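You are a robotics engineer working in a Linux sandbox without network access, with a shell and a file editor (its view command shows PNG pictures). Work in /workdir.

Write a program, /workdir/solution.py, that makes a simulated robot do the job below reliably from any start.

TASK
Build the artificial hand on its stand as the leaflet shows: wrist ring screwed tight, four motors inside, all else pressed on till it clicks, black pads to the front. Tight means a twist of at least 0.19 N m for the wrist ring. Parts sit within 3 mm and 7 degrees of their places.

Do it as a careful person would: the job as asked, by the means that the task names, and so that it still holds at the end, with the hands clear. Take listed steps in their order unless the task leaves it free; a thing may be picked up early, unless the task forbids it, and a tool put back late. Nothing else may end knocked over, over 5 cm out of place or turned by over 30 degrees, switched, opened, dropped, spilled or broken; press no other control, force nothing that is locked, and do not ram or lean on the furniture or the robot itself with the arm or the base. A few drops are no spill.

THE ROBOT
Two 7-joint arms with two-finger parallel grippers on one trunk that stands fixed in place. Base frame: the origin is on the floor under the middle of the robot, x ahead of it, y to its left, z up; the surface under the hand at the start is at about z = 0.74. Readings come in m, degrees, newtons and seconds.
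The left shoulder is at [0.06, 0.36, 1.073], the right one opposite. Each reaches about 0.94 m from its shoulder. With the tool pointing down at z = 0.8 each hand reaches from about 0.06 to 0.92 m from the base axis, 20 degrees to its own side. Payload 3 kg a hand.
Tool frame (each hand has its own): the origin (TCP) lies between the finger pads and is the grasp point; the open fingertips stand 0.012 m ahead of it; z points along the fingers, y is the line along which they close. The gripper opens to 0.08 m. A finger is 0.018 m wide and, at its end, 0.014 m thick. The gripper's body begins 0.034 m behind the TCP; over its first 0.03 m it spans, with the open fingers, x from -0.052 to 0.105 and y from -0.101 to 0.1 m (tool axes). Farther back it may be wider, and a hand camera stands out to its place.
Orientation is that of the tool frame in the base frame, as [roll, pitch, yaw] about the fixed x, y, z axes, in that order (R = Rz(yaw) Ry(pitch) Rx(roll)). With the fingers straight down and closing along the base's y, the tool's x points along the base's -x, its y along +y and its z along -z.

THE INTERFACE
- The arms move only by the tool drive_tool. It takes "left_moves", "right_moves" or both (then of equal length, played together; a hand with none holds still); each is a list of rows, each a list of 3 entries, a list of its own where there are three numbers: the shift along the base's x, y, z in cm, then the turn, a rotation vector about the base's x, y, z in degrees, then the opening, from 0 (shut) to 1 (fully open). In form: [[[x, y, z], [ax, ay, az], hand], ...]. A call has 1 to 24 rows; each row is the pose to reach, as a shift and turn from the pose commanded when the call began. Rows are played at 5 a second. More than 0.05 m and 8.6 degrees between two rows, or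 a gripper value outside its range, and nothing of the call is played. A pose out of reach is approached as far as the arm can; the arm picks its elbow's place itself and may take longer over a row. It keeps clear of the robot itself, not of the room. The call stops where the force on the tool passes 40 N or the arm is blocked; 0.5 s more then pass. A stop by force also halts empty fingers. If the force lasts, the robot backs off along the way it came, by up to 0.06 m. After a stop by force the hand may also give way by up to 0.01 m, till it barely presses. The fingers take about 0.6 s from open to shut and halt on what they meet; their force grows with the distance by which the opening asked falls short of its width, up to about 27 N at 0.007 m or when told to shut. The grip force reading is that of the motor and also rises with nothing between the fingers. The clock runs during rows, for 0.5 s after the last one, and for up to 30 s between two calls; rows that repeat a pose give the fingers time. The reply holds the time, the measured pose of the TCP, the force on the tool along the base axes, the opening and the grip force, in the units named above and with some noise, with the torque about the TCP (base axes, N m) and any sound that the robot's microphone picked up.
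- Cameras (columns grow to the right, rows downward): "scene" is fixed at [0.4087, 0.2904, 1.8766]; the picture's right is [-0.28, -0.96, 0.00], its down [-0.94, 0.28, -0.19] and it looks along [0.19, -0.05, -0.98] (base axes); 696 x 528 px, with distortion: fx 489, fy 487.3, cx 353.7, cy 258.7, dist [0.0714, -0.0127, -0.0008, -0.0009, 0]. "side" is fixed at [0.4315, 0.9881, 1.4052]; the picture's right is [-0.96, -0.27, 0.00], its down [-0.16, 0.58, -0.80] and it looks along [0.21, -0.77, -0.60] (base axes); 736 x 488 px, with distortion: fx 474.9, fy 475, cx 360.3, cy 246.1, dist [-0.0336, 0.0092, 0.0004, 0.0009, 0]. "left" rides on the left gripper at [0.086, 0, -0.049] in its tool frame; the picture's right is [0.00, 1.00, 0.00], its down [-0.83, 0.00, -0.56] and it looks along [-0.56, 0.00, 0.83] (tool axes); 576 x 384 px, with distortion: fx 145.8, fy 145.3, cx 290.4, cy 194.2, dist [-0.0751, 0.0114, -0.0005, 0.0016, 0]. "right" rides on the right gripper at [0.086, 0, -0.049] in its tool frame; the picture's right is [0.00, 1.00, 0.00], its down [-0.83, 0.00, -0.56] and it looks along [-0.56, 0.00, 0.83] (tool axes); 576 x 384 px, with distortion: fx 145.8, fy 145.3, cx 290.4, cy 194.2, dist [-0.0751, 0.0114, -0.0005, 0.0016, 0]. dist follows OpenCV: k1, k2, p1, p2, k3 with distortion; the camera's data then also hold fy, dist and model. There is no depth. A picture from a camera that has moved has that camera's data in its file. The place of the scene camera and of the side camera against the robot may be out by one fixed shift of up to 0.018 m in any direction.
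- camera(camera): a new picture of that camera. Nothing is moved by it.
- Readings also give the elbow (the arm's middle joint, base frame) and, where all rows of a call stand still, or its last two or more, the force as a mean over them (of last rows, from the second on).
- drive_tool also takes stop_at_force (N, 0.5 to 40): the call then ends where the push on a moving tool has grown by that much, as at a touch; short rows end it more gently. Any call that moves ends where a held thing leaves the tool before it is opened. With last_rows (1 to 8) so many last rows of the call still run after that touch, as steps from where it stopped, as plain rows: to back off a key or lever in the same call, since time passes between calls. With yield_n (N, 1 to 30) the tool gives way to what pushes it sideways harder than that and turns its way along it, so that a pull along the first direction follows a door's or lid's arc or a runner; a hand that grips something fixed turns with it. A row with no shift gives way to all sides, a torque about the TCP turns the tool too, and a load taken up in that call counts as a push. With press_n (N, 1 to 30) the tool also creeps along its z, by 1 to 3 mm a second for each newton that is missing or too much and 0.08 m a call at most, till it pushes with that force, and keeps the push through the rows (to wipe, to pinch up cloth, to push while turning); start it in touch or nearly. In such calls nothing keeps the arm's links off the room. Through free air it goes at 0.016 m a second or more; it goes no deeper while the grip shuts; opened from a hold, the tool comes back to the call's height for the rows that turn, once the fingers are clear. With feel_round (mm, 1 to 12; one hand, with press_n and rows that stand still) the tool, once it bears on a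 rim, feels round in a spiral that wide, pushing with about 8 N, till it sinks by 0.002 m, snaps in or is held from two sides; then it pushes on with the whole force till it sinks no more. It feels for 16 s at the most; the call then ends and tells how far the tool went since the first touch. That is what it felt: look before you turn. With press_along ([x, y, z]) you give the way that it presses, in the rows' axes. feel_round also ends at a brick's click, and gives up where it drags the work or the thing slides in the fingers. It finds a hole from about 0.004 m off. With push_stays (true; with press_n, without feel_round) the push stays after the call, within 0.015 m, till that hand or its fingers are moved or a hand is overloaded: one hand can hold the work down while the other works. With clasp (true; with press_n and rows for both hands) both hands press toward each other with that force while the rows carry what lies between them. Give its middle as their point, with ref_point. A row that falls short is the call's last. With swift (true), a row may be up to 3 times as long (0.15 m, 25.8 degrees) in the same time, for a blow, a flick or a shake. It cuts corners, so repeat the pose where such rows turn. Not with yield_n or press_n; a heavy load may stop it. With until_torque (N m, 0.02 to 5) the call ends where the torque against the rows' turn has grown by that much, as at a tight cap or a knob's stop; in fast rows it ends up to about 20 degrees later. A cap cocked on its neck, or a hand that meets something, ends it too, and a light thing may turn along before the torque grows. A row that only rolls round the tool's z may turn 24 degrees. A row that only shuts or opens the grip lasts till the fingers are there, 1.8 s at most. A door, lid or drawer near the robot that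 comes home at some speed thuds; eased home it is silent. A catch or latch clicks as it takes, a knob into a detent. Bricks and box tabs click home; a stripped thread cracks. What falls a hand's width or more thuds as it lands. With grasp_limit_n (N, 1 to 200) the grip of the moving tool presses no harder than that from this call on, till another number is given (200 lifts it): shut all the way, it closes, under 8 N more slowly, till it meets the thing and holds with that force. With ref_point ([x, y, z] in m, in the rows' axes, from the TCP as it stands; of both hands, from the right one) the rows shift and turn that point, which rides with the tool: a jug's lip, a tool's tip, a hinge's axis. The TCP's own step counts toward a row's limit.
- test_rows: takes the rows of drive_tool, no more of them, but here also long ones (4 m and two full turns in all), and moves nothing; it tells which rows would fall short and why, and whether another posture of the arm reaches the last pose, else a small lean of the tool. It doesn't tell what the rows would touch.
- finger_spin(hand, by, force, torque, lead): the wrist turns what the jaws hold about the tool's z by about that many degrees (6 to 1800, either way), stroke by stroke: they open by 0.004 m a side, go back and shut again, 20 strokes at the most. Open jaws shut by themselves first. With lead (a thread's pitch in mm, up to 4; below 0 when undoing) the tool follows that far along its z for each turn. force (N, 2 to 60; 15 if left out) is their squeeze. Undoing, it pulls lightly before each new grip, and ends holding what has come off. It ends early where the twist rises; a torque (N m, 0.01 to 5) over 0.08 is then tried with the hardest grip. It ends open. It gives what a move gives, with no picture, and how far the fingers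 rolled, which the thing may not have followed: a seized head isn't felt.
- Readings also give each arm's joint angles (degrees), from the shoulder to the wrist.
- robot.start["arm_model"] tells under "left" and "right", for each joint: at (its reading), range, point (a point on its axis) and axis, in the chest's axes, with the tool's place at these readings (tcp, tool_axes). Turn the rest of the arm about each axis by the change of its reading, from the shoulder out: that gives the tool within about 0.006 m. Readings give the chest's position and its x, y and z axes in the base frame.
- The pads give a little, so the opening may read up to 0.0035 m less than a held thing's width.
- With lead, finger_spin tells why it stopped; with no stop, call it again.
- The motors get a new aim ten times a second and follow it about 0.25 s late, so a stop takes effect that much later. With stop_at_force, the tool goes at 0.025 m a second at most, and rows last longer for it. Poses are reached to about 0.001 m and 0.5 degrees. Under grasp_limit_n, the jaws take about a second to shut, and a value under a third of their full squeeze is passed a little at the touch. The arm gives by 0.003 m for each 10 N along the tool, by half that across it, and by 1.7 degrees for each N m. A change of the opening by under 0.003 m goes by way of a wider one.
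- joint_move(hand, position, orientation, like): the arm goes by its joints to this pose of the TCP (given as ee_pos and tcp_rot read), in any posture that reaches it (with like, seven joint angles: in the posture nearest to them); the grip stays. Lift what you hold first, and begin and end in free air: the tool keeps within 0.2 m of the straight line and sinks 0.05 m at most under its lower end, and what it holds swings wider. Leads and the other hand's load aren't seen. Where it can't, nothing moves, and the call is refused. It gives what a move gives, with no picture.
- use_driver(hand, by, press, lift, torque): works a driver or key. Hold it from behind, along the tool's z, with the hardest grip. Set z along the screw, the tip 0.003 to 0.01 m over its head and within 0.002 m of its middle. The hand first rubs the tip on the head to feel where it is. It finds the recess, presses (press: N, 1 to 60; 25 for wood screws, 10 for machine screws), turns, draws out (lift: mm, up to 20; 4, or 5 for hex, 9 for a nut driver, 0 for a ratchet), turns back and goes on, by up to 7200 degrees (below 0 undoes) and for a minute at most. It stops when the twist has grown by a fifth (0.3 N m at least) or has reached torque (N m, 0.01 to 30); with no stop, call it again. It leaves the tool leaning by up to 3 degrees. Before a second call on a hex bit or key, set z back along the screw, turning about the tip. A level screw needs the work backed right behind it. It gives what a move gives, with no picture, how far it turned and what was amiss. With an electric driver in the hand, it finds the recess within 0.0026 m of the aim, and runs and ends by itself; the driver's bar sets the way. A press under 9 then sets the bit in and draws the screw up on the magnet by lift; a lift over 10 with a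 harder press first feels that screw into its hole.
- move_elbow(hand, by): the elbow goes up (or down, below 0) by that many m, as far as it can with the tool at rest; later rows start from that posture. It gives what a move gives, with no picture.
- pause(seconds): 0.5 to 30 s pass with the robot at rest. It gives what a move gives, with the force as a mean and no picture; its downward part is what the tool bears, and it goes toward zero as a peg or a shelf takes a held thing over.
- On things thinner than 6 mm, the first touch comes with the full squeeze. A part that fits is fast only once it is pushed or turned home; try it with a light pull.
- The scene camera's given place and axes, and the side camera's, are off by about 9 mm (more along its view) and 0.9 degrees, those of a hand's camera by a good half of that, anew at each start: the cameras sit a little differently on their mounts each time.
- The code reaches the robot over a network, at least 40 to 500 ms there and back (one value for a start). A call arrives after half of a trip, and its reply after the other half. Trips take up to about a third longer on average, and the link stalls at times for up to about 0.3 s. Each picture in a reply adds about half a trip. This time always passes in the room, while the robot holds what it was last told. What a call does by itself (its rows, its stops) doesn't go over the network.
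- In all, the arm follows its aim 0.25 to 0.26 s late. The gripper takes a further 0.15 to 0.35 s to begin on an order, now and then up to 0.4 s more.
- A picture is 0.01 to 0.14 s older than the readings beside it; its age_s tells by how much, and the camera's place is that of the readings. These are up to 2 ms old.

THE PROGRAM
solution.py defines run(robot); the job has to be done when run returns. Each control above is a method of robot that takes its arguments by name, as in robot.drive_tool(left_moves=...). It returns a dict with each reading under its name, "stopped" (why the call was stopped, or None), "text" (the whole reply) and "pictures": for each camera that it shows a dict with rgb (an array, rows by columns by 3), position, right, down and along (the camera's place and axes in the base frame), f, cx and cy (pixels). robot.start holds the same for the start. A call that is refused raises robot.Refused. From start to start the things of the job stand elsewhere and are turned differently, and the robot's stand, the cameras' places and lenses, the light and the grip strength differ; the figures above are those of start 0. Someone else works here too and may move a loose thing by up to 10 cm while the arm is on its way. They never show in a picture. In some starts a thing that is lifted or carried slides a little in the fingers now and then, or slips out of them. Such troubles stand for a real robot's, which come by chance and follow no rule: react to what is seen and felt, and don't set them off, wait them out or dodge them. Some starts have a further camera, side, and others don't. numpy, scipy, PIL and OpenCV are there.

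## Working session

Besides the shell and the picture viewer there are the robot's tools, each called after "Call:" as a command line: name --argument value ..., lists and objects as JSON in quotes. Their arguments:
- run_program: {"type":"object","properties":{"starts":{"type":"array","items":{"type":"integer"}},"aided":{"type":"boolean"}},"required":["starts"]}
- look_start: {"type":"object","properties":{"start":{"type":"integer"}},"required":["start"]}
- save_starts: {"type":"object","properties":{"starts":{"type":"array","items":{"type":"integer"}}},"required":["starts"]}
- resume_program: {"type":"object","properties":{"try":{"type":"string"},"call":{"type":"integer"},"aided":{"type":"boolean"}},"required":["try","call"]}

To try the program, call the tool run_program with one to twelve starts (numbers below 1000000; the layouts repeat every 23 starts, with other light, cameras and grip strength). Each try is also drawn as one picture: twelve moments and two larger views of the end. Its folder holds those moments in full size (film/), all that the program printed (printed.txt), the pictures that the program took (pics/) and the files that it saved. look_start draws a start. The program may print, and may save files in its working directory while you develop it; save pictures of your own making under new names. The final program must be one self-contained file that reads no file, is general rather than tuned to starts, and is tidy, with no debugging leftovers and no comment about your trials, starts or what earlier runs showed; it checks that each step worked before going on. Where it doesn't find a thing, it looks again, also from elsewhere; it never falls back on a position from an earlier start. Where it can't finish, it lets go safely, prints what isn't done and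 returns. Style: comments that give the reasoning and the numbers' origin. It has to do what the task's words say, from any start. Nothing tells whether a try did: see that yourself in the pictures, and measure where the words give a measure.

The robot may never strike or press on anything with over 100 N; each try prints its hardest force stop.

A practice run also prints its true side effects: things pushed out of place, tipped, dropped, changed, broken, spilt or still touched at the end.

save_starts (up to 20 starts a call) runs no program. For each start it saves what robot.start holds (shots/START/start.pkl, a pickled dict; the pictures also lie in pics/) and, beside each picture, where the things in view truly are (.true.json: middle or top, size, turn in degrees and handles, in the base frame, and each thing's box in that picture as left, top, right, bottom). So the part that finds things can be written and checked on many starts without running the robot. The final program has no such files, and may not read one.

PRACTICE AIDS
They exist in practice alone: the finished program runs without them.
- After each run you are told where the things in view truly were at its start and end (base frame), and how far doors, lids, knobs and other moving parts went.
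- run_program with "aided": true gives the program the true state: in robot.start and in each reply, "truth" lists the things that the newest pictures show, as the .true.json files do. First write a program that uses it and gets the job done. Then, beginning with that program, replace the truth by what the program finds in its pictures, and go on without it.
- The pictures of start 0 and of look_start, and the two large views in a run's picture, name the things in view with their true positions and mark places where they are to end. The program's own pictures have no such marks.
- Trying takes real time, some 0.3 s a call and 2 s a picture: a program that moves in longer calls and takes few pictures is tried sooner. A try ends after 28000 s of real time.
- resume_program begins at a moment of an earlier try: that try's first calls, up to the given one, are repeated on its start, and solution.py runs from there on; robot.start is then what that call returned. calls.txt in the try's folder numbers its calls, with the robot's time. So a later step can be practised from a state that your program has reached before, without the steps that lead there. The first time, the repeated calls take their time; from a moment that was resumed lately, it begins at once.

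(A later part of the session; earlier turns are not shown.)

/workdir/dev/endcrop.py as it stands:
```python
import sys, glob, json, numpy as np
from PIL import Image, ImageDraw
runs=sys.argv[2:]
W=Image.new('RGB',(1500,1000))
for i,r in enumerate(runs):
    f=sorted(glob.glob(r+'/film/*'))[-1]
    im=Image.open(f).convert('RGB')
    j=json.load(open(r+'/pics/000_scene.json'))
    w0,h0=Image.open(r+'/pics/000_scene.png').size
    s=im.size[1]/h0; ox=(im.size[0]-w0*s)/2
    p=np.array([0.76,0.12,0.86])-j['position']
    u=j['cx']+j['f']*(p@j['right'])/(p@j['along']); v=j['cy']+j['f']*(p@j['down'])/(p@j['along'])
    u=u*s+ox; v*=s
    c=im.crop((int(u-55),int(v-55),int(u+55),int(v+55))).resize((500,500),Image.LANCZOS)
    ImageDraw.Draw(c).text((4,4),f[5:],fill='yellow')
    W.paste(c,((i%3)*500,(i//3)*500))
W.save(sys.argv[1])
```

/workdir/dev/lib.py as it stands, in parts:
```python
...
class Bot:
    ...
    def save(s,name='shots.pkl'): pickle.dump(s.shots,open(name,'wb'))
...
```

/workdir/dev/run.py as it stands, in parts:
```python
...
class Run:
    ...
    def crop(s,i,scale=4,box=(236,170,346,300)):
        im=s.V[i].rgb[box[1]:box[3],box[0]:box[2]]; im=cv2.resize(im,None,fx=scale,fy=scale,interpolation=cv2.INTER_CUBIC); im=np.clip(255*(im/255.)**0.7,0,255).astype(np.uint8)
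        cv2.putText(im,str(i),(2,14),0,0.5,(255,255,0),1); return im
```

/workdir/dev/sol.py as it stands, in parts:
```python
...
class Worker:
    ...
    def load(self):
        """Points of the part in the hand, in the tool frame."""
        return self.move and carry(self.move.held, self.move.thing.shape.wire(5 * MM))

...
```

View /workdir/v/bat117.png

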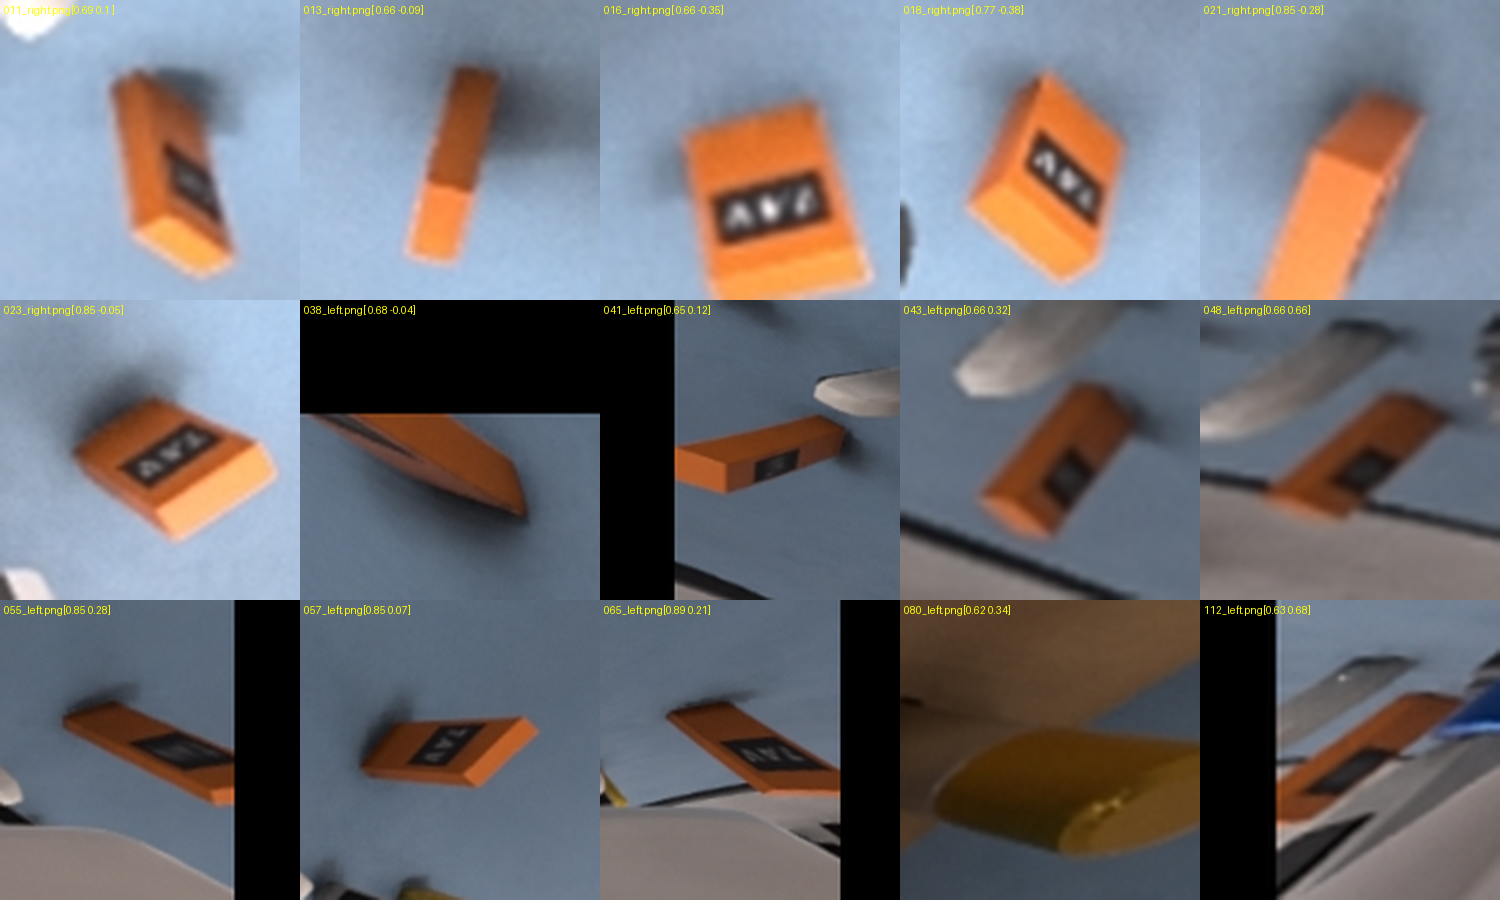

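Call:
run_program --starts '[118,119,120,121,122,123]'

```text
start 118: the program ran to its end; ended at 2158 s after 839 calls; force stops 0; side effects: none; picture: runs/053_start118/film.png
truly, at the start (base frame, m): finger motor middle [0.766, 0.574, 0.759], turned -90.0 degrees; finger motor middle [0.766, 0.528, 0.759], turned -90.0 degrees; finger motor middle [0.765, 0.482, 0.759], turned -90.0 degrees; finger motor middle [0.714, 0.386, 0.757], turned 126.0 degrees; wrist ring middle [0.706, 0.317, 0.75], turned 99.0 degrees; hand palm middle [0.816, 0.223, 0.777], turned 152.0 degrees; knuckle bar middle [0.643, 0.134, 0.758], turned 51.0 degrees; finger link middle [0.631, 0.318, 0.765], turned -101.0 degrees; fingertip middle [0.703, -0.299, 0.762], turned -142.0 degrees; finger link middle [0.927, 0.318, 0.765], turned -105.0 degrees; fingertip middle [0.846, -0.113, 0.762], turned -39.0 degrees; finger link middle [0.77, 0.646, 0.75], turned -1.0 degrees; fingertip middle [0.634, 0.025, 0.762], turned -132.0 degrees; finger link middle [0.703, 0.528, 0.765], turned -122.0 degrees; fingertip middle [0.757, -0.184, 0.762], turned -67.0 degrees; thumb link middle [0.698, 0.653, 0.762], turned -124.0 degrees
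truly, at the end (base frame, m): finger motor middle [0.76, 0.15, 0.866], turned -128.0 degrees; finger motor middle [0.76, 0.192, 0.866], turned -127.0 degrees; finger motor middle [0.76, 0.171, 0.866], turned -135.0 degrees; finger motor middle [0.76, 0.129, 0.866], turned 107.0 degrees; wrist ring middle [0.76, 0.16, 0.786], turned 86.0 degrees; hand palm middle [0.768, 0.148, 0.834], turned -90.0 degrees; knuckle bar middle [0.759, 0.16, 0.89], turned -90.0 degrees; finger link middle [0.759, 0.149, 0.923], turned -90.0 degrees; fingertip middle [0.757, 0.17, 0.958], turned -90.0 degrees; finger link middle [0.759, 0.17, 0.92], turned -90.0 degrees; fingertip middle [0.757, 0.192, 0.954], turned -90.0 degrees; finger link middle [0.759, 0.191, 0.916], turned -90.0 degrees; fingertip middle [0.757, 0.128, 0.958], turned -90.0 degrees; finger link middle [0.759, 0.128, 0.92], turned -90.0 degrees; fingertip middle [0.757, 0.149, 0.961], turned -90.0 degrees; thumb link middle [0.756, 0.096, 0.851], turned -89.0 degrees
wrist ring: the palm has slid down, and hangs by a thinner piece
wrist ring: the wrist ring slipped out
wrist ring: the wrist ring slipped out
thumb tip: the thumb tip slipped out
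thumb tip: the thumb tip is not where it was
thumb tip: the thumb tip is not where it was
thumb tip: the thumb tip is not where it was
thumb tip: the thumb tip is not where it was
thumb tip: the thumb tip is not where it was
thumb tip: the thumb tip is not where it was
thumb tip: the thumb tip is not where it was
thumb tip: the thumb tip is not where it was
Every part is fitted.

start 119: the program ran to its end; ended at 1119 s after 451 calls; force stops 0; side effects: none; picture: runs/053_start119/film.png
truly, at the start (base frame, m): finger motor middle [0.764, 0.408, 0.759], turned -93.0 degrees; finger motor middle [0.762, 0.362, 0.759], turned -93.0 degrees; finger motor middle [0.759, 0.316, 0.759], turned -93.0 degrees; finger motor middle [0.757, 0.27, 0.759], turned -93.0 degrees; wrist ring middle [0.574, 0.211, 0.75], turned -76.0 degrees; hand palm middle [0.812, 0.157, 0.777], turned 147.0 degrees; knuckle bar middle [0.787, -0.297, 0.758], turned 173.0 degrees; finger link middle [0.623, 0.616, 0.765], turned 136.0 degrees; fingertip middle [0.659, 0.254, 0.762], turned -167.0 degrees; finger link middle [0.848, 0.426, 0.765], turned 61.0 degrees; fingertip middle [0.795, -0.062, 0.762], turned 163.0 degrees; finger link middle [0.544, 0.582, 0.765], turned 99.0 degrees; fingertip middle [0.657, 0.065, 0.762], turned -99.0 degrees; finger link middle [0.775, 0.477, 0.749], turned 33.0 degrees; fingertip middle [0.726, -0.13, 0.762], turned -162.0 degrees; thumb link middle [0.74, 0.004, 0.762], turned -106.0 degrees
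truly, at the end (base frame, m): finger motor middle [0.76, 0.141, 0.866], turned -135.0 degrees; finger motor middle [0.76, 0.1, 0.866], turned -130.0 degrees; finger motor middle [0.76, 0.121, 0.866], turned -111.0 degrees; finger motor middle [0.76, 0.079, 0.866], turned -98.0 degrees; wrist ring middle [0.76, 0.11, 0.786], turned -106.0 degrees; hand palm middle [0.768, 0.098, 0.834], turned -90.0 degrees; knuckle bar middle [0.759, 0.11, 0.89], turned -90.0 degrees; finger link middle [0.759, 0.099, 0.923], turned -90.0 degrees; fingertip middle [0.757, 0.078, 0.958], turned -90.0 degrees; finger link middle [0.759, 0.12, 0.92], turned -90.0 degrees; fingertip middle [0.757, 0.141, 0.954], turned -89.0 degrees; finger link middle [0.759, 0.078, 0.92], turned -89.0 degrees; fingertip middle [0.757, 0.12, 0.958], turned -90.0 degrees; finger link middle [0.759, 0.141, 0.916], turned -90.0 degrees; fingertip middle [0.757, 0.099, 0.961], turned -90.0 degrees; thumb link middle [0.756, 0.046, 0.851], turned -90.0 degrees
Every part is fitted.

start 120: the program ran to its end; ended at 962 s after 429 calls; force stops 0; side effects: none; picture: runs/053_start120/film.png
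truly, at the start (base frame, m): finger motor middle [0.881, 0.604, 0.757], turned -156.0 degrees; finger motor middle [0.76, 0.523, 0.759], turned -90.0 degrees; finger motor middle [0.76, 0.477, 0.759], turned -90.0 degrees; finger motor middle [0.76, 0.431, 0.759], turned -90.0 degrees; wrist ring middle [0.761, 0.275, 0.75], turned -120.0 degrees; hand palm middle [0.73, 0.059, 0.777], turned -104.0 degrees; knuckle bar middle [0.841, 0.066, 0.758], turned 111.0 degrees; finger link middle [0.813, 0.479, 0.765], turned 172.0 degrees; fingertip middle [0.586, 0.144, 0.762], turned -164.0 degrees; finger link middle [0.55, 0.409, 0.765], turned -94.0 degrees; fingertip middle [0.772, -0.041, 0.762], turned -54.0 degrees; finger link middle [0.707, 0.53, 0.765], turned 69.0 degrees; fingertip middle [0.546, -0.182, 0.762], turned 113.0 degrees; finger link middle [0.714, 0.361, 0.765], turned -45.0 degrees; fingertip middle [0.739, -0.238, 0.762], turned -134.0 degrees; thumb link middle [0.894, 0.527, 0.762], turned 29.0 degrees
truly, at the end (base frame, m): finger motor middle [0.76, 0.192, 0.866], turned 111.0 degrees; finger motor middle [0.76, 0.129, 0.866], turned -117.0 degrees; finger motor middle [0.76, 0.149, 0.866], turned -133.0 degrees; finger motor middle [0.76, 0.17, 0.866], turned -126.0 degrees; wrist ring middle [0.76, 0.16, 0.786], turned -122.0 degrees; hand palm middle [0.768, 0.148, 0.834], turned -90.0 degrees; knuckle bar middle [0.759, 0.16, 0.89], turned -90.0 degrees; finger link middle [0.759, 0.191, 0.916], turned -90.0 degrees; fingertip middle [0.757, 0.128, 0.958], turned -90.0 degrees; finger link middle [0.759, 0.128, 0.92], turned -90.0 degrees; fingertip middle [0.757, 0.149, 0.961], turned -90.0 degrees; finger link middle [0.759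, 0.17, 0.92], turned -90.0 degrees; fingertip middle [0.757, 0.17, 0.958], turned -89.0 degrees; finger link middle [0.759, 0.149, 0.923], turned -90.0 degrees; fingertip middle [0.757, 0.192, 0.954], turned -90.0 degrees; thumb link middle [0.756, 0.096, 0.851], turned -90.0 degrees
Every part is fitted.

start 121: the program ran to its end; ended at 1011 s after 489 calls; force stops 0; side effects: none; picture: runs/053_start121/film.png
truly, at the start (base frame, m): finger motor middle [0.805, 0.512, 0.759], turned -88.0 degrees; finger motor middle [0.807, 0.466, 0.759], turned -88.0 degrees; finger motor middle [0.809, 0.42, 0.759], turned -88.0 degrees; finger motor middle [0.811, 0.374, 0.759], turned -88.0 degrees; wrist ring middle [0.656, 0.236, 0.75], turned 42.0 degrees; hand palm middle [0.913, 0.192, 0.777], turned -71.0 degrees; knuckle bar middle [0.683, 0.01, 0.758], turned -81.0 degrees; finger link middle [0.837, 0.587, 0.765], turned 36.0 degrees; fingertip middle [0.729, -0.154, 0.762], turned -127.0 degrees; finger link middle [0.622, 0.266, 0.749], turned -138.0 degrees; fingertip middle [0.805, -0.067, 0.749], turned 5.0 degrees; finger link middle [0.772, 0.272, 0.765], turned 97.0 degrees; fingertip middle [0.593, -0.187, 0.762], turned -89.0 degrees; finger link middle [0.717, 0.132, 0.765], turned -29.0 degrees; fingertip middle [0.829, -0.26, 0.762], turned 175.0 degrees; thumb link middle [0.775, 0.091, 0.774], turned -12.0 degrees
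truly, at the end (base frame, m): finger motor middle [0.81, 0.1, 0.866], turned -135.0 degrees; finger motor middle [0.81, 0.121, 0.866], turned -127.0 degrees; finger motor middle [0.81, 0.079, 0.866], turned -83.0 degrees; finger motor middle [0.81, 0.142, 0.866], turned -116.0 degrees; wrist ring middle [0.81, 0.11, 0.786], turned 56.0 degrees; hand palm middle [0.818, 0.097, 0.834], turned -90.0 degrees; knuckle bar middle [0.809, 0.11, 0.89], turned -90.0 degrees; finger link middle [0.809, 0.121, 0.92], turned -91.0 degrees; fingertip middle [0.807, 0.099, 0.961], turned -89.0 degrees; finger link middle [0.809, 0.141, 0.916], turned -90.0 degrees; fingertip middle [0.807, 0.141, 0.954], turned -90.0 degrees; finger link middle [0.809, 0.079, 0.92], turned -90.0 degrees; fingertip middle [0.807, 0.079, 0.958], turned -90.0 degrees; finger link middle [0.809, 0.1, 0.923], turned -91.0 degrees; fingertip middle [0.807, 0.12, 0.958], turned -90.0 degrees; thumb link middle [0.806, 0.046, 0.851], turned -91.0 degrees
thumb tip: the thumb tip did not go home
Every part is fitted.

start 122: the program ran to its end; ended at 944 s after 444 calls; force stops 0; side effects: none; picture: runs/053_start122/film.png
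truly, at the start (base frame, m): finger motor middle [0.868, 0.565, 0.757], turned 67.0 degrees; finger motor middle [0.76, 0.523, 0.759], turned -90.0 degrees; finger motor middle [0.76, 0.477, 0.759], turned -90.0 degrees; finger motor middle [0.76, 0.431, 0.759], turned -90.0 degrees; wrist ring middle [0.756, 0.267, 0.75], turned 1.0 degrees; hand palm middle [0.79, 0.072, 0.777], turned -2.0 degrees; knuckle bar middle [0.879, -0.043, 0.758], turned -178.0 degrees; finger link middle [0.549, 0.494, 0.75], turned -98.0 degrees; fingertip middle [0.56, -0.203, 0.762], turned -51.0 degrees; finger link middle [0.677, 0.677, 0.765], turned 84.0 degrees; fingertip middle [0.749, -0.023, 0.762], turned 51.0 degrees; finger link middle [0.865, 0.433, 0.765], turned 37.0 degrees; fingertip middle [0.554, 0.085, 0.762], turned 80.0 degrees; finger link middle [0.553, 0.388, 0.765], turned -11.0 degrees; fingertip middle [0.62, 0.016, 0.762], turned -63.0 degrees; thumb link middle [0.692, 0.538, 0.762], turned 40.0 degrees
truly, at the end (base frame, m): finger motor middle [0.76, 0.191, 0.866], turned -4.0 degrees; finger motor middle [0.76, 0.128, 0.866], turned -120.0 degrees; finger motor middle [0.76, 0.171, 0.866], turned -127.0 degrees; finger motor middle [0.76, 0.15, 0.866], turned -129.0 degrees; wrist ring middle [0.76, 0.16, 0.786], turned -23.0 degrees; hand palm middle [0.768, 0.147, 0.834], turned -90.0 degrees; knuckle bar middle [0.759, 0.16, 0.89], turned -90.0 degrees; finger link middle [0.759, 0.191, 0.916], turned -90.0 degrees; fingertip middle [0.757, 0.15, 0.961], turned -90.0 degrees; finger link middle [0.759, 0.128, 0.92], turned -90.0 degrees; fingertip middle [0.757, 0.192, 0.954], turned -91.0 degrees; finger link middle [0.759, 0.17, 0.92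], turned -89.0 degrees; fingertip middle [0.757, 0.17, 0.958], turned -90.0 degrees; finger link middle [0.759, 0.15, 0.923], turned -90.0 degrees; fingertip middle [0.757, 0.129, 0.958], turned -90.0 degrees; thumb link middle [0.756, 0.096, 0.851], turned -91.0 degrees
wrist ring: the wrist ring is not where it was
Every part is fitted.

start 123: the program ran to its end; ended at 910 s after 457 calls; force stops 0; side effects: none; picture: runs/053_start123/film.png
truly, at the start (base frame, m): finger motor middle [0.721, 0.512, 0.759], turned -92.0 degrees; finger motor middle [0.719, 0.466, 0.759], turned -92.0 degrees; finger motor middle [0.717, 0.42, 0.759], turned -92.0 degrees; finger motor middle [0.715, 0.374, 0.759], turned -92.0 degrees; wrist ring middle [0.635, 0.278, 0.75], turned -96.0 degrees; hand palm middle [0.85, 0.407, 0.777], turned -103.0 degrees; knuckle bar middle [0.765, 0.038, 0.758], turned -132.0 degrees; finger link middle [0.72, 0.637, 0.765], turned 124.0 degrees; fingertip middle [0.814, -0.149, 0.762], turned -2.0 degrees; finger link middle [0.71, 0.689, 0.765], turned 11.0 degrees; fingertip middle [0.762, -0.054, 0.762], turned 96.0 degrees; finger link middle [0.705, 0.279, 0.765], turned 53.0 degrees; fingertip middle [0.54, 0.2, 0.762], turned -15.0 degrees; finger link middle [0.603, 0.2, 0.765], turned 168.0 degrees; fingertip middle [0.804, -0.231, 0.762], turned 14.0 degrees; thumb link middle [0.811, 0.175, 0.774], turned 19.0 degrees
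truly, at the end (base frame, m): finger motor middle [0.76, 0.129, 0.866], turned -117.0 degrees; finger motor middle [0.76, 0.15, 0.866], turned -131.0 degrees; finger motor middle [0.76, 0.191, 0.866], turned -130.0 degrees; finger motor middle [0.76, 0.171, 0.866], turned -122.0 degrees; wrist ring middle [0.76, 0.16, 0.786], turned -95.0 degrees; hand palm middle [0.768, 0.148, 0.834], turned -90.0 degrees; knuckle bar middle [0.759, 0.16, 0.89], turned -90.0 degrees; finger link middle [0.759, 0.171, 0.92], turned -91.0 degrees; fingertip middle [0.757, 0.192, 0.954], turned -91.0 degrees; finger link middle [0.759, 0.149, 0.923], turned -90.0 degrees; fingertip middle [0.757, 0.149, 0.961], turned -90.0 degrees; finger link middle [0.759, 0.191, 0.916], turned -89.0 degrees; fingertip middle [0.757, 0.128, 0.958], turned -90.0 degrees; finger link middle [0.759, 0.128, 0.92], turned -90.0 degrees; fingertip middle [0.757, 0.17, 0.958], turned -90.0 degrees; thumb link middle [0.756, 0.096, 0.851], turned -90.0 degrees
palm: the palm is not where it was
Every part is fitted.
```

```bash
cd /workdir; python dev/endcrop.py v/end053b.png runs/053_start1{18,19,20,21,22,23}; python - <<'E'
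import glob, json, numpy as np
for f in sorted(glob.glob('runs/053_start118/pics/*.json')):
    j=json.load(open(f))
    n=int(f.split('/')[-1][:3])
    if n>300: print(f.split('/')[-1][:-5], *np.round(j['position'],3), '|', *np.round(j['along'],2))
E
```

```text
308_left 0.741 0.718 0.863 | -0.27 -0.41 -0.87
314_left 0.742 0.719 0.86 | -0.27 -0.41 -0.87
317_left 0.756 0.175 0.943 | 0.0 -0.49 -0.87
325_left 0.701 -0.133 0.873 | -0.02 0.26 -0.97
327_left 0.701 -0.13 0.874 | -0.02 0.26 -0.97
335_left 0.81 -0.065 0.889 | -0.56 -0.0 -0.83
337_left 0.691 0.034 0.89 | 0.1 -0.55 -0.83
339_left 0.615 -0.1 0.89 | 0.52 0.19 -0.83
342_right 0.726 -0.164 0.89 | -0.1 0.55 -0.83
345_right 0.83 -0.103 0.821 | -0.71 0.19 -0.68
348_right 0.827 -0.113 0.881 | -0.53 0.19 -0.83
350_right 0.684 -0.166 0.881 | 0.28 0.49 -0.83
352_right 0.657 -0.016 0.881 | 0.43 -0.36 -0.83
356_left 0.75 0.021 0.88 | -0.14 -0.8 -0.58
361_right 0.83 -0.108 0.82 | -0.7 0.2 -0.68
364_right 0.825 -0.112 0.881 | -0.53 0.2 -0.83
366_right 0.683 -0.165 0.88 | 0.28 0.49 -0.83
368_right 0.655 -0.015 0.88 | 0.43 -0.36 -0.83
373_left 0.75 0.018 0.88 | -0.14 -0.8 -0.59
378_right 0.828 -0.108 0.819 | -0.7 0.22 -0.68
381_right 0.824 -0.113 0.881 | -0.53 0.19 -0.83
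383_right 0.68 -0.165 0.88 | 0.28 0.49 -0.83
385_right 0.654 -0.015 0.88 | 0.43 -0.36 -0.83
390_left 0.748 0.022 0.879 | -0.14 -0.8 -0.58
400_right 0.826 -0.113 0.882 | -0.53 0.19 -0.83
402_right 0.684 -0.166 0.88 | 0.28 0.49 -0.82
404_right 0.657 -0.015 0.882 | 0.43 -0.36 -0.83
408_left 0.751 0.02 0.88 | -0.13 -0.8 -0.59
413_right 0.813 -0.128 0.814 | -0.5 0.54 -0.68
415_right 0.825 0.007 0.881 | -0.43 -0.36 -0.83
417_right 0.841 -0.092 0.88 | -0.53 0.19 -0.83
419_right 0.698 -0.144 0.881 | 0.28 0.48 -0.83
421_right 0.671 0.006 0.881 | 0.43 -0.36 -0.83
431_right 0.824 0.006 0.88 | -0.43 -0.36 -0.83
433_right 0.842 -0.092 0.881 | -0.53 0.2 -0.83
435_right 0.697 -0.144 0.881 | 0.28 0.49 -0.83
437_right 0.671 0.006 0.881 | 0.43 -0.36 -0.83
440_right 0.83 -0.065 0.816 | -0.52 0.19 -0.83
442_right 0.701 -0.112 0.811 | 0.41 0.7 -0.58
444_right 0.702 0.045 0.816 | 0.28 -0.49 -0.83
449_right 0.837 -0.07 0.815 | -0.68 0.27 -0.68
452_right 0.839 -0.068 0.882 | -0.53 0.19 -0.83
454_right 0.697 -0.119 0.88 | 0.41 0.7 -0.59
456_right 0.669 0.031 0.882 | 0.44 -0.36 -0.82
460_left 0.795 0.053 0.881 | -0.28 -0.49 -0.83
464_right 0.836 -0.07 0.814 | -0.68 0.27 -0.68
467_right 0.839 -0.067 0.88 | -0.53 0.2 -0.83
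470_right 0.694 -0.118 0.88 | 0.41 0.7 -0.59
472_right 0.668 0.032 0.879 | 0.43 -0.36 -0.83
476_left 0.795 0.055 0.88 | -0.28 -0.49 -0.83
487_right 0.84 -0.068 0.88 | -0.53 0.19 -0.82
489_right 0.696 -0.12 0.88 | 0.4 0.7 -0.59
491_right 0.669 0.031 0.88 | 0.43 -0.36 -0.83
495_left 0.798 0.053 0.879 | -0.28 -0.48 -0.83
506_right 0.82 0.01 0.88 | -0.43 -0.36 -0.83
511_right 0.838 -0.087 0.882 | -0.52 0.19 -0.83
513_right 0.694 -0.141 0.88 | 0.28 0.49 -0.82
515_right 0.667 0.01 0.88 | 0.43 -0.36 -0.83
518_right 0.845 -0.044 0.816 | -0.56 0.0 -0.83
520_right 0.71 -0.122 0.811 | 0.4 0.7 -0.58
523_right 0.709 0.034 0.816 | 0.28 -0.49 -0.83
527_right 0.84 -0.068 0.83 | -0.58 0.16 -0.8
530_right 0.832 0.02 0.881 | -0.43 -0.36 -0.83
532_right 0.85 -0.077 0.88 | -0.53 0.2 -0.83
534_right 0.705 -0.131 0.882 | 0.4 0.7 -0.58
536_right 0.678 0.02 0.881 | 0.43 -0.36 -0.83
539_right 0.846 -0.044 0.816 | -0.56 0.0 -0.83
541_right 0.71 -0.121 0.811 | 0.4 0.7 -0.59
543_right 0.71 0.034 0.816 | 0.28 -0.48 -0.83
554_right 0.832 0.021 0.881 | -0.44 -0.36 -0.82
556_right 0.848 -0.077 0.882 | -0.52 0.18 -0.83
558_right 0.704 -0.13 0.881 | 0.41 0.7 -0.58
560_right 0.679 0.022 0.881 | 0.43 -0.36 -0.83
571_right 0.816 0.005 0.881 | -0.43 -0.36 -0.83
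573_right 0.834 -0.094 0.881 | -0.53 0.2 -0.82
575_right 0.689 -0.145 0.882 | 0.28 0.48 -0.83
577_right 0.663 0.005 0.881 | 0.43 -0.36 -0.83
580_right 0.834 -0.055 0.815 | -0.56 0.0 -0.83
582_right 0.698 -0.132 0.812 | 0.41 0.7 -0.58
584_right 0.699 0.023 0.816 | 0.28 -0.48 -0.83
595_right 0.82 0.01 0.882 | -0.43 -0.36 -0.83
597_right 0.838 -0.089 0.881 | -0.53 0.19 -0.83
599_right 0.694 -0.141 0.881 | 0.28 0.49 -0.82
601_right 0.667 0.01 0.881 | 0.43 -0.36 -0.83
604_right 0.811 -0.132 0.781 | -0.44 0.81 -0.39
607_right 0.837 0.027 0.881 | -0.43 -0.36 -0.83
609_right 0.837 -0.102 0.881 | -0.43 0.37 -0.83
611_right 0.685 -0.102 0.881 | 0.72 0.6 -0.36
613_right 0.71 0.049 0.881 | 0.28 -0.49 -0.83
616_right 0.811 -0.132 0.781 | -0.43 0.81 -0.39
621_right 0.813 -0.128 0.778 | -0.46 0.8 -0.39
623_right 0.64 0.12 0.886 | 0.19 -0.19 -0.96
634_left 0.572 0.068 0.848 | 0.35 0.45 -0.82
639_left 0.575 0.067 0.835 | 0.33 0.46 -0.82
642_left 0.751 0.176 0.951 | 0.07 -0.57 -0.82
650_left 0.631 0.573 0.862 | 0.48 -0.3 -0.83
655_left 0.631 0.574 0.845 | 0.48 -0.3 -0.83
657_left 0.674 0.128 0.995 | 0.56 -0.01 -0.83
664_left 0.648 0.399 0.869 | -0.09 -0.48 -0.87
669_left 0.645 0.398 0.848 | -0.08 -0.48 -0.87
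672_left 0.759 0.23 1.001 | 0.0 -0.48 -0.88
681_left 0.827 0.345 0.815 | 0.87 -0.22 -0.44
686_left 0.827 0.345 0.802 | 0.87 -0.24 -0.44
688_left 0.757 0.364 0.8 | 0.64 -0.64 -0.43
696_left 0.891 0.352 0.862 | -0.39 -0.4 -0.83
701_left 0.892 0.35 0.842 | -0.4 -0.4 -0.83
704_left 0.76 0.257 0.991 | 0.01 -0.56 -0.83
711_left 0.772 0.743 0.818 | -0.01 -0.69 -0.72
716_left 0.772 0.745 0.815 | -0.02 -0.7 -0.72
719_left 0.781 0.321 0.896 | 0.26 -0.26 -0.93
731_left 0.871 0.288 0.895 | -0.53 0.2 -0.83
733_left 0.855 0.388 0.895 | -0.43 -0.37 -0.82
735_left 0.7 0.387 0.896 | 0.43 -0.36 -0.83
737_left 0.728 0.236 0.894 | 0.28 0.49 -0.83
739_left 0.729 0.374 0.832 | 0.4 -0.4 -0.83
744_left 0.729 0.373 0.829 | 0.4 -0.4 -0.83
746_left 0.729 0.257 0.828 | 0.28 0.49 -0.83
754_left 0.824 0.423 0.782 | -0.45 -0.78 -0.43
759_left 0.824 0.423 0.783 | -0.45 -0.78 -0.43
762_left 0.766 0.337 0.896 | 0.3 -0.31 -0.9
771_left 0.828 0.388 0.869 | -0.35 -0.35 -0.87
776_left 0.829 0.387 0.848 | -0.35 -0.34 -0.87
780_left 0.758 0.273 0.994 | 0.0 -0.49 -0.87
787_left 0.571 0.081 0.858 | 0.42 -0.37 -0.83
792_left 0.572 0.082 0.843 | 0.42 -0.38 -0.83
794_left 0.672 0.128 1.032 | 0.56 0.0 -0.83
803_right 0.674 -0.217 0.848 | 0.59 0.24 -0.77
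808_right 0.674 -0.218 0.83 | 0.58 0.24 -0.77
810_right 0.584 0.072 0.829 | 0.61 -0.16 -0.78
819_left 0.685 0.135 0.853 | -0.02 -0.58 -0.82
824_left 0.687 0.135 0.839 | -0.02 -0.58 -0.82
827_left 0.75 0.236 1.032 | 0.13 -0.56 -0.82
836_right 0.752 -0.366 0.863 | -0.3 0.39 -0.87
841_right 0.752 -0.366 0.846 | -0.29 0.39 -0.87
843_right 0.751 0.048 0.846 | -0.47 0.12 -0.87
853_left 0.68 0.146 0.869 | 0.04 -0.43 -0.9
858_left 0.679 0.147 0.852 | 0.04 -0.44 -0.9
861_left 0.748 0.248 1.043 | 0.15 -0.41 -0.9
868_right 0.785 -0.188 0.824 | 0.51 0.63 -0.59
873_right 0.784 -0.187 0.808 | 0.52 0.63 -0.59
875_right 0.622 -0.013 0.806 | 0.41 0.7 -0.58
883_left 0.59 0.11 0.847 | 0.61 -0.21 -0.77
888_left 0.589 0.106 0.832 | 0.61 -0.19 -0.77
892_left 0.751 0.282 1.017 | 0.12 -0.63 -0.77
```

View /workdir/v/end053b.png

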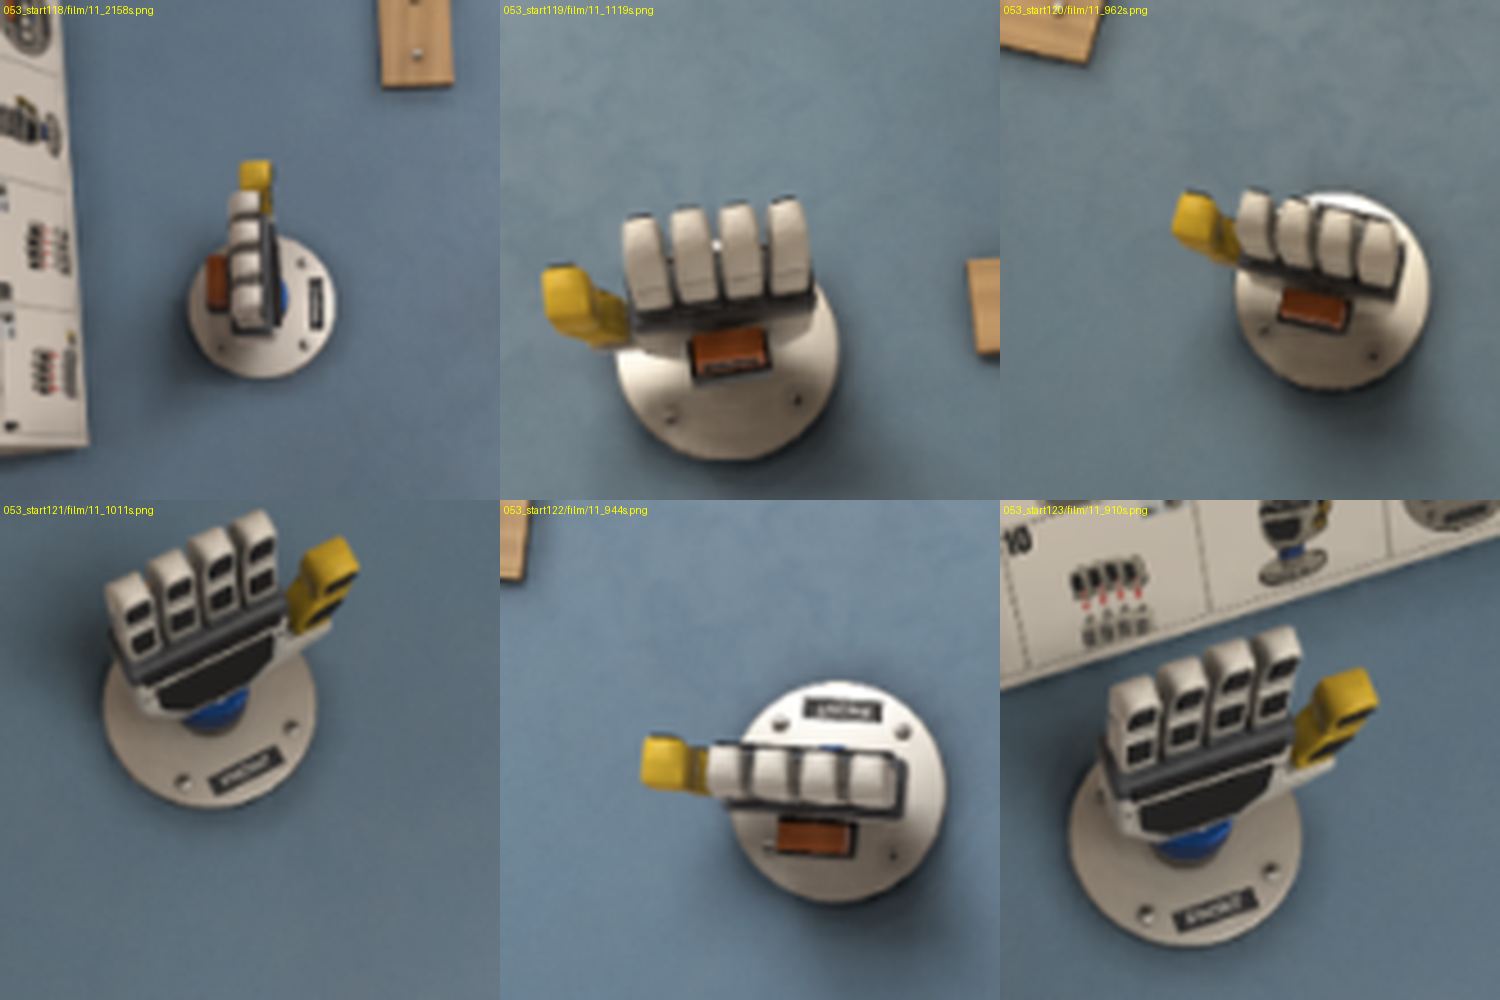

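View /workdir/runs/053_start118/film.png

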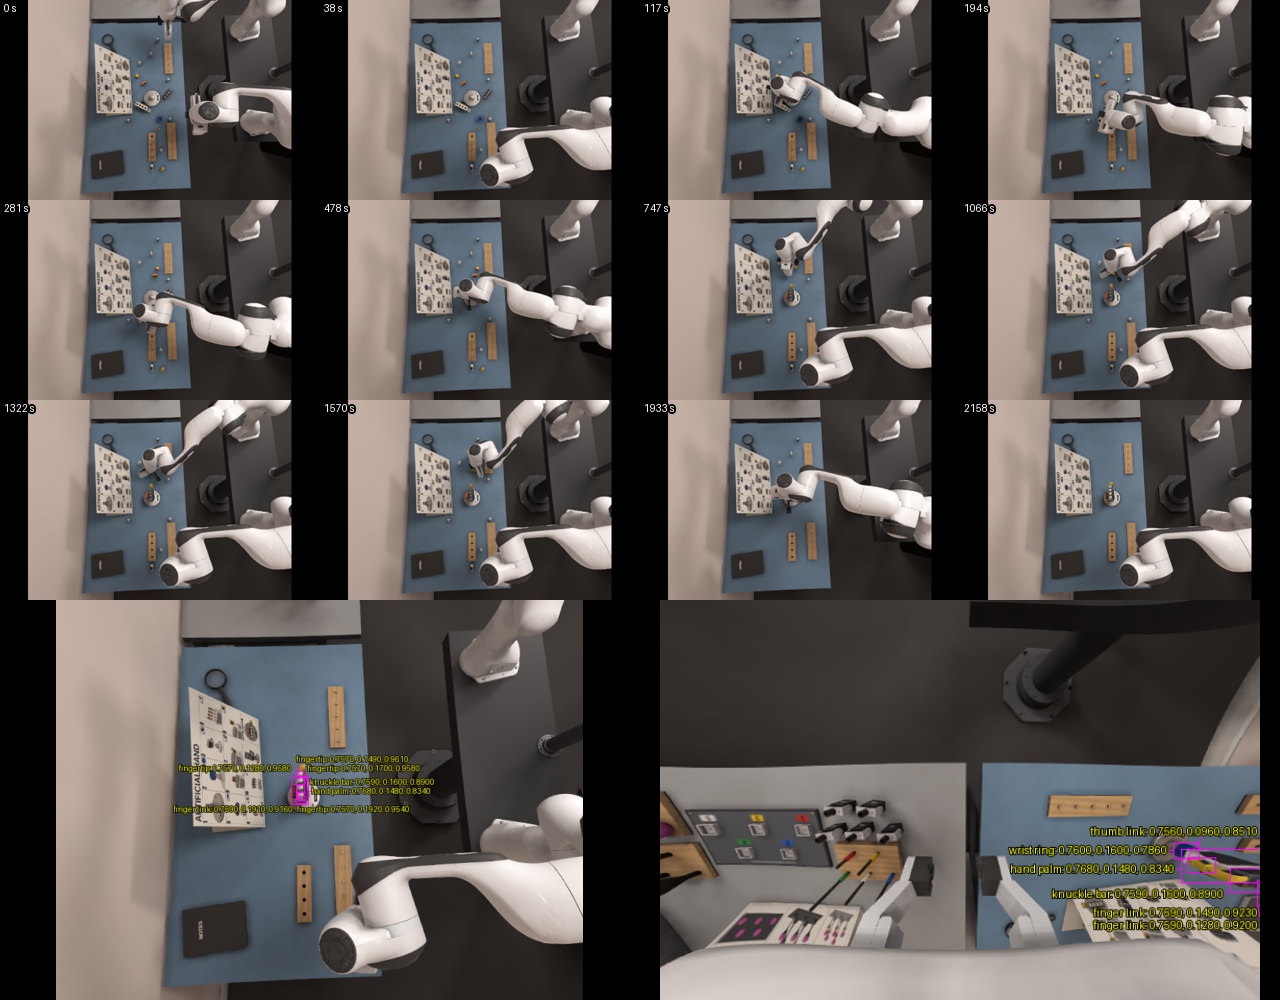

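```bash
cd /workdir; python - <<'E'
from PIL import Image, ImageDraw
import glob, json, numpy as np, cv2
r='runs/053_start118'
fs=[f for f in sorted(glob.glob(r+'/pics/*left.png')+glob.glob(r+'/pics/*right.png')) if int(f.split('/')[-1][:3]) in (325,335,337,339,342,345,348,350,361,400,413,415,417,431,440,442,444,449,464,487,518,520,523,527,539,541,543,580,582,584,604,607,609,611,613,616,621,634,657)]
W=Image.new('RGB',(1600,1000))
for i,f in enumerate(fs):
    j=json.load(open(f[:-4]+'.json'))
    n=int(f.split('/')[-1][:3])
    a=np.array(Image.open(f).convert('RGB')).astype(int)
    P=np.array([0.752,-0.05,0.752]) if n<630 else np.array([0.65,0.14,0.76]) if n<640 else np.array([0.757,0.09,0.88])
    p=P-j['position']; u=j['cx']+j['f']*(p@j['right'])/(p@j['along']); v=j['cy']+j['f']*(p@j['down'])/(p@j['along'])
    m=((a[...,0]>a[...,2]*1.8)&(a[...,1]>a[...,2]*1.4)&(a[...,0]>40)).astype(np.uint8)
    k,lab,st,c=cv2.connectedComponentsWithStats(m)
    c=[(np.hypot(*(c[q]-(u,v))),q,c[q]) for q in range(1,k) if st[q,4]>40]
    _,q,(u,v)=min(c); h=max(24,max(st[q,2:4])*0.9)
    im=Image.open(f).convert('RGB').crop((int(u-h),int(v-h),int(u+h),int(v+h))).resize((200,200),Image.LANCZOS)
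    ImageDraw.Draw(im).text((4,4),f.split('/')[-1],fill='white')
    W.paste(im,((i%8)*200,(i//8)*200))
W.save('v/tt118.png')
E
cat src/45_kinds.py | sed -n 1,135p
```

```text
# ------------------------------------------------------------------------------------------
# The kinds of parts
# ------------------------------------------------------------------------------------------

def resting_poses(shape):
    """The ways in which a shape can rest on a level plane with its middle over the origin, upright first."""
    centre = shape.skin(3 * MM)[0].mean(0)
    faces = ConvexHull(shape.corners).equations
    heights = -(faces[:, :3] @ centre + faces[:, 3])
    downs = [np.array([0, 0, -1.])]
    for face, height in sorted(zip(faces, heights), key=lambda pair: pair[1]):
        # Steady is a face on which a tilt of 9 degrees to any side leaves the centre higher.
        tilts = rotation(np.radians(9) * unit(np.cross(face[:3], np.array(list(itertools.product((-1.1, 0, 1), repeat=3))))))
        steady = ((shape.corners - centre) @ (tilts @ face[:3]).T).max(0).min() > height - 1e-5
        if steady and max(face[:3] @ down for down in downs) < np.cos(np.radians(25)):
            downs.append(face[:3])
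    poses = []
    for down in downs:
        axis = np.cross(down, [0, 0, -1]) + [1e-9, 0, 0]
        pose = frame(rotation(unit(axis) * np.arccos(np.clip(-down[2], -1, 1)))) @ shift(*-shape.middle)
        poses.append(raised(pose, -carry(pose, shape.corners)[:, 2].min()))
    return np.array(poses)


class Grips:
    """The ways to hold a part: tool poses in its frame, the widths between the pads, and what each costs.

    A hold gives a point between two opposite faces, how the closing line lies, the width in mm, and
    an extra cost if it is one for want of better.
    The hand may come from any side round the closing line, and take the point more or less deep.
    """

    def __init__(self, shape, holds):
        pad = np.array([(x, 0, z) for x in range(-8, 9, 2) for z in np.arange(-8.5, 12, 2)]) * MM
        approaches = np.array([about('y', angle) @ about('z', flip) @ DOWN @ offset(0, 0, -depth)
                               for angle in (-5, 5, *range(0, 360, 10)) for flip in (0, 180) for depth in range(0, 16, 3)])
        skin, rows = np.vstack([shape.skin(shape.radius / 9)[0], shape.corners]), []
        centre_of_mass = shape.pieces[0].mean(0)
        for centre, closing, width, *extra in holds:
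            hand = Shape(finger_pieces((width + 2) * MM) + [('robot', block(-90, -31, 22, 101, x=10))])
            for pose in offset(*centre) @ closing @ approaches:
                sides = [shape.depth_inside(carry(pose, pad + [0, side * (width / 2 - 1.5) * MM, 0])) > 0 for side in (-1, 1)]
                contact = (sides[0] & sides[1]).mean()
                points = carry(inverse(pose), skin)
                # With 2 mm to spare ahead, or the closing fingers would wedge a shoulder of the part against the table.
                if contact > 0.08 and hand.depth_inside(points - [0, 0, 2 * MM]).max() < 0:
                    passed = points[(np.abs(points[:, 0]) < 11 * MM) & (points[:, 2] < 13 * MM), 1]
                    # Off the part's axis, or in a shallow grip, its weight or the pressing would turn it between the pads.
                    lever = np.linalg.norm((pose[:3, 3] - centre_of_mass)[:2])
                    rows.append((pose, width * MM, max(width * MM, 2 * np.abs(passed).max()),
                                 0.4 / contact + (lever / (15 * MM)) ** 2 + distance(pose, offset(*centre)) / 0.04 + sum(extra)))
        self.poses, self.widths, self.spans, self.costs = map(np.array, zip(*rows))


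class Kind:
    """`twins` are the turns that leave a part looking, and fitting, the same."""

    def __init__(self, name, shape, holds=(), count=1, twins=np.eye(4)[None], rests=None):
        self.name, self.shape, self.holds, self.count, self.twins = name, shape, holds, count, twins
        self.rests = resting_poses(shape) if rests is None else rests
        self.spacing = np.clip(shape.radius / 7, 2.5 * MM, 7 * MM)
        self.skin = shape.skin(self.spacing)
        self.colour = shape.materials[1 if shape.materials[0] == 'mirror' else 0]
        self.latches = name not in ('wrist ring', 'motor')

    def grips(self):
        return Grips(self.shape, self.holds)


def round_rests(shape):
    """A round part stands, lies or stands on its head."""
    poses = about('x', np.array([0, 90, 180])) @ shift(*-shape.middle)
    return np.array([raised(pose, -carry(pose, shape.corners)[:, 2].min()) for pose in poses])


ANY_TURN = about('z', np.arange(0, 360, 15))
FRONT, SIDES, ENDS = np.eye(4), about('z', 90), about('x', 90)  # closing along the part's y, x or z
KINDS = {kind.name: kind for kind in (
    Kind('stand', STAND, rests=np.eye(4)[None]),
    Kind('palm', PALM, [((0, 8.55, 45), FRONT, 53.5)] + [((x, -1.4, 60), FRONT, 33.6) for x in (-25, 0, 25)]
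         + [((x, -1.4, 52), FRONT, 33.6) for x in (-31, 31)]
         + [((0, y, 44), SIDES, 39.4) for y in (26, 29)] + [((0, 0, 37.4), ENDS, 74.8)]),
    Kind('knuckle bar', BAR, [((x, -1.35, 9.5), FRONT, 32.5) for x in (-21, 0, 21)]
         + [((0, y, 33), SIDES, 69.6, 8) for y in (-3, 3)]),  # by its outer pegs, should it lie on its back
    Kind('wrist ring', RING, [((0, 0, 9.5), SIDES, 44)], twins=ANY_TURN, rests=round_rests(RING)),
    Kind('battery', BATTERY, [((0, y, z), SIDES, 32) for y, z in ((0, 22), (0, 38), (-3, 38), (3, 38))]
         + [((0, 0, 32), FRONT, 12.8)],
         twins=about('z', np.array([0, 180]))),
    Kind('thumb link', THUMB_LINK, [((5, -0.55, 20), FRONT, 21.7), ((9, -0.55, 27), FRONT, 21.7),
                                    ((12, 0, 39), FRONT, 8.8), ((5.5, 0, 21.5), about('y', 27.6) @ SIDES, 18.2)]),
    Kind('thumb tip', THUMB_TIP, [((0, -2, 21), about('x', 5), 22.4), ((0, -0.5, 19), SIDES, 20.2)]),
    Kind('motor', MOTOR, [((0, 0, z), SIDES, 12) for z in (10, 30)], 4, ANY_TURN, round_rests(MOTOR)),
    Kind('finger link', LINK, [((0, -0.8, 27), FRONT, 19.6), ((0, 0, 27), SIDES, 18)], 4),
    Kind('fingertip', TIP, [((0, -2.4, 25), about('x', 9), 19), ((0, -1.5, 24), SIDES, 17.7)], 4))}


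UNKNOWN = Kind('unknown', Shape([('any', rod(0, 20, 50))]), rests=np.eye(4)[None])  # what the fingers may have met
OPEN_HAND = Kind('hand', Shape(finger_pieces(WIDEST) + HAND_PIECES[:1]), rests=np.eye(4)[None])  # as its camera sees it


class Thing:
    """A part, or the stand. `views` are the pictures that show it where it is now."""

    def __init__(self, kind, pose, views=(), built=False):
        self.kind, self.shape, self.pose, self.views, self.built = kind, kind.shape, pose, list(views), built
        self.doubtful = False
        self.cleared = False  # it is known to be out of the building's way

    @property
    def middle(self):
        return carry(self.pose, self.shape.middle[None])[0]

    @property
    def loose(self):
        return bool(self.kind.holds) and not self.built

    @property
    def upright(self):
        return self.pose[2, 2] > np.cos(np.radians(10))

    @property
    def foot(self):
        return carry(self.pose, self.shape.corners)[:, 2].min()

    @property
    def top(self):
        return carry(self.pose, self.shape.corners)[:, 2].max()

    def hides(self, eye, points):
        back = inverse(self.pose)
        origin = carry(back, eye[None])[0]
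        return self.shape.cast(origin, carry(back, points) - origin)[1] < 0.99
```

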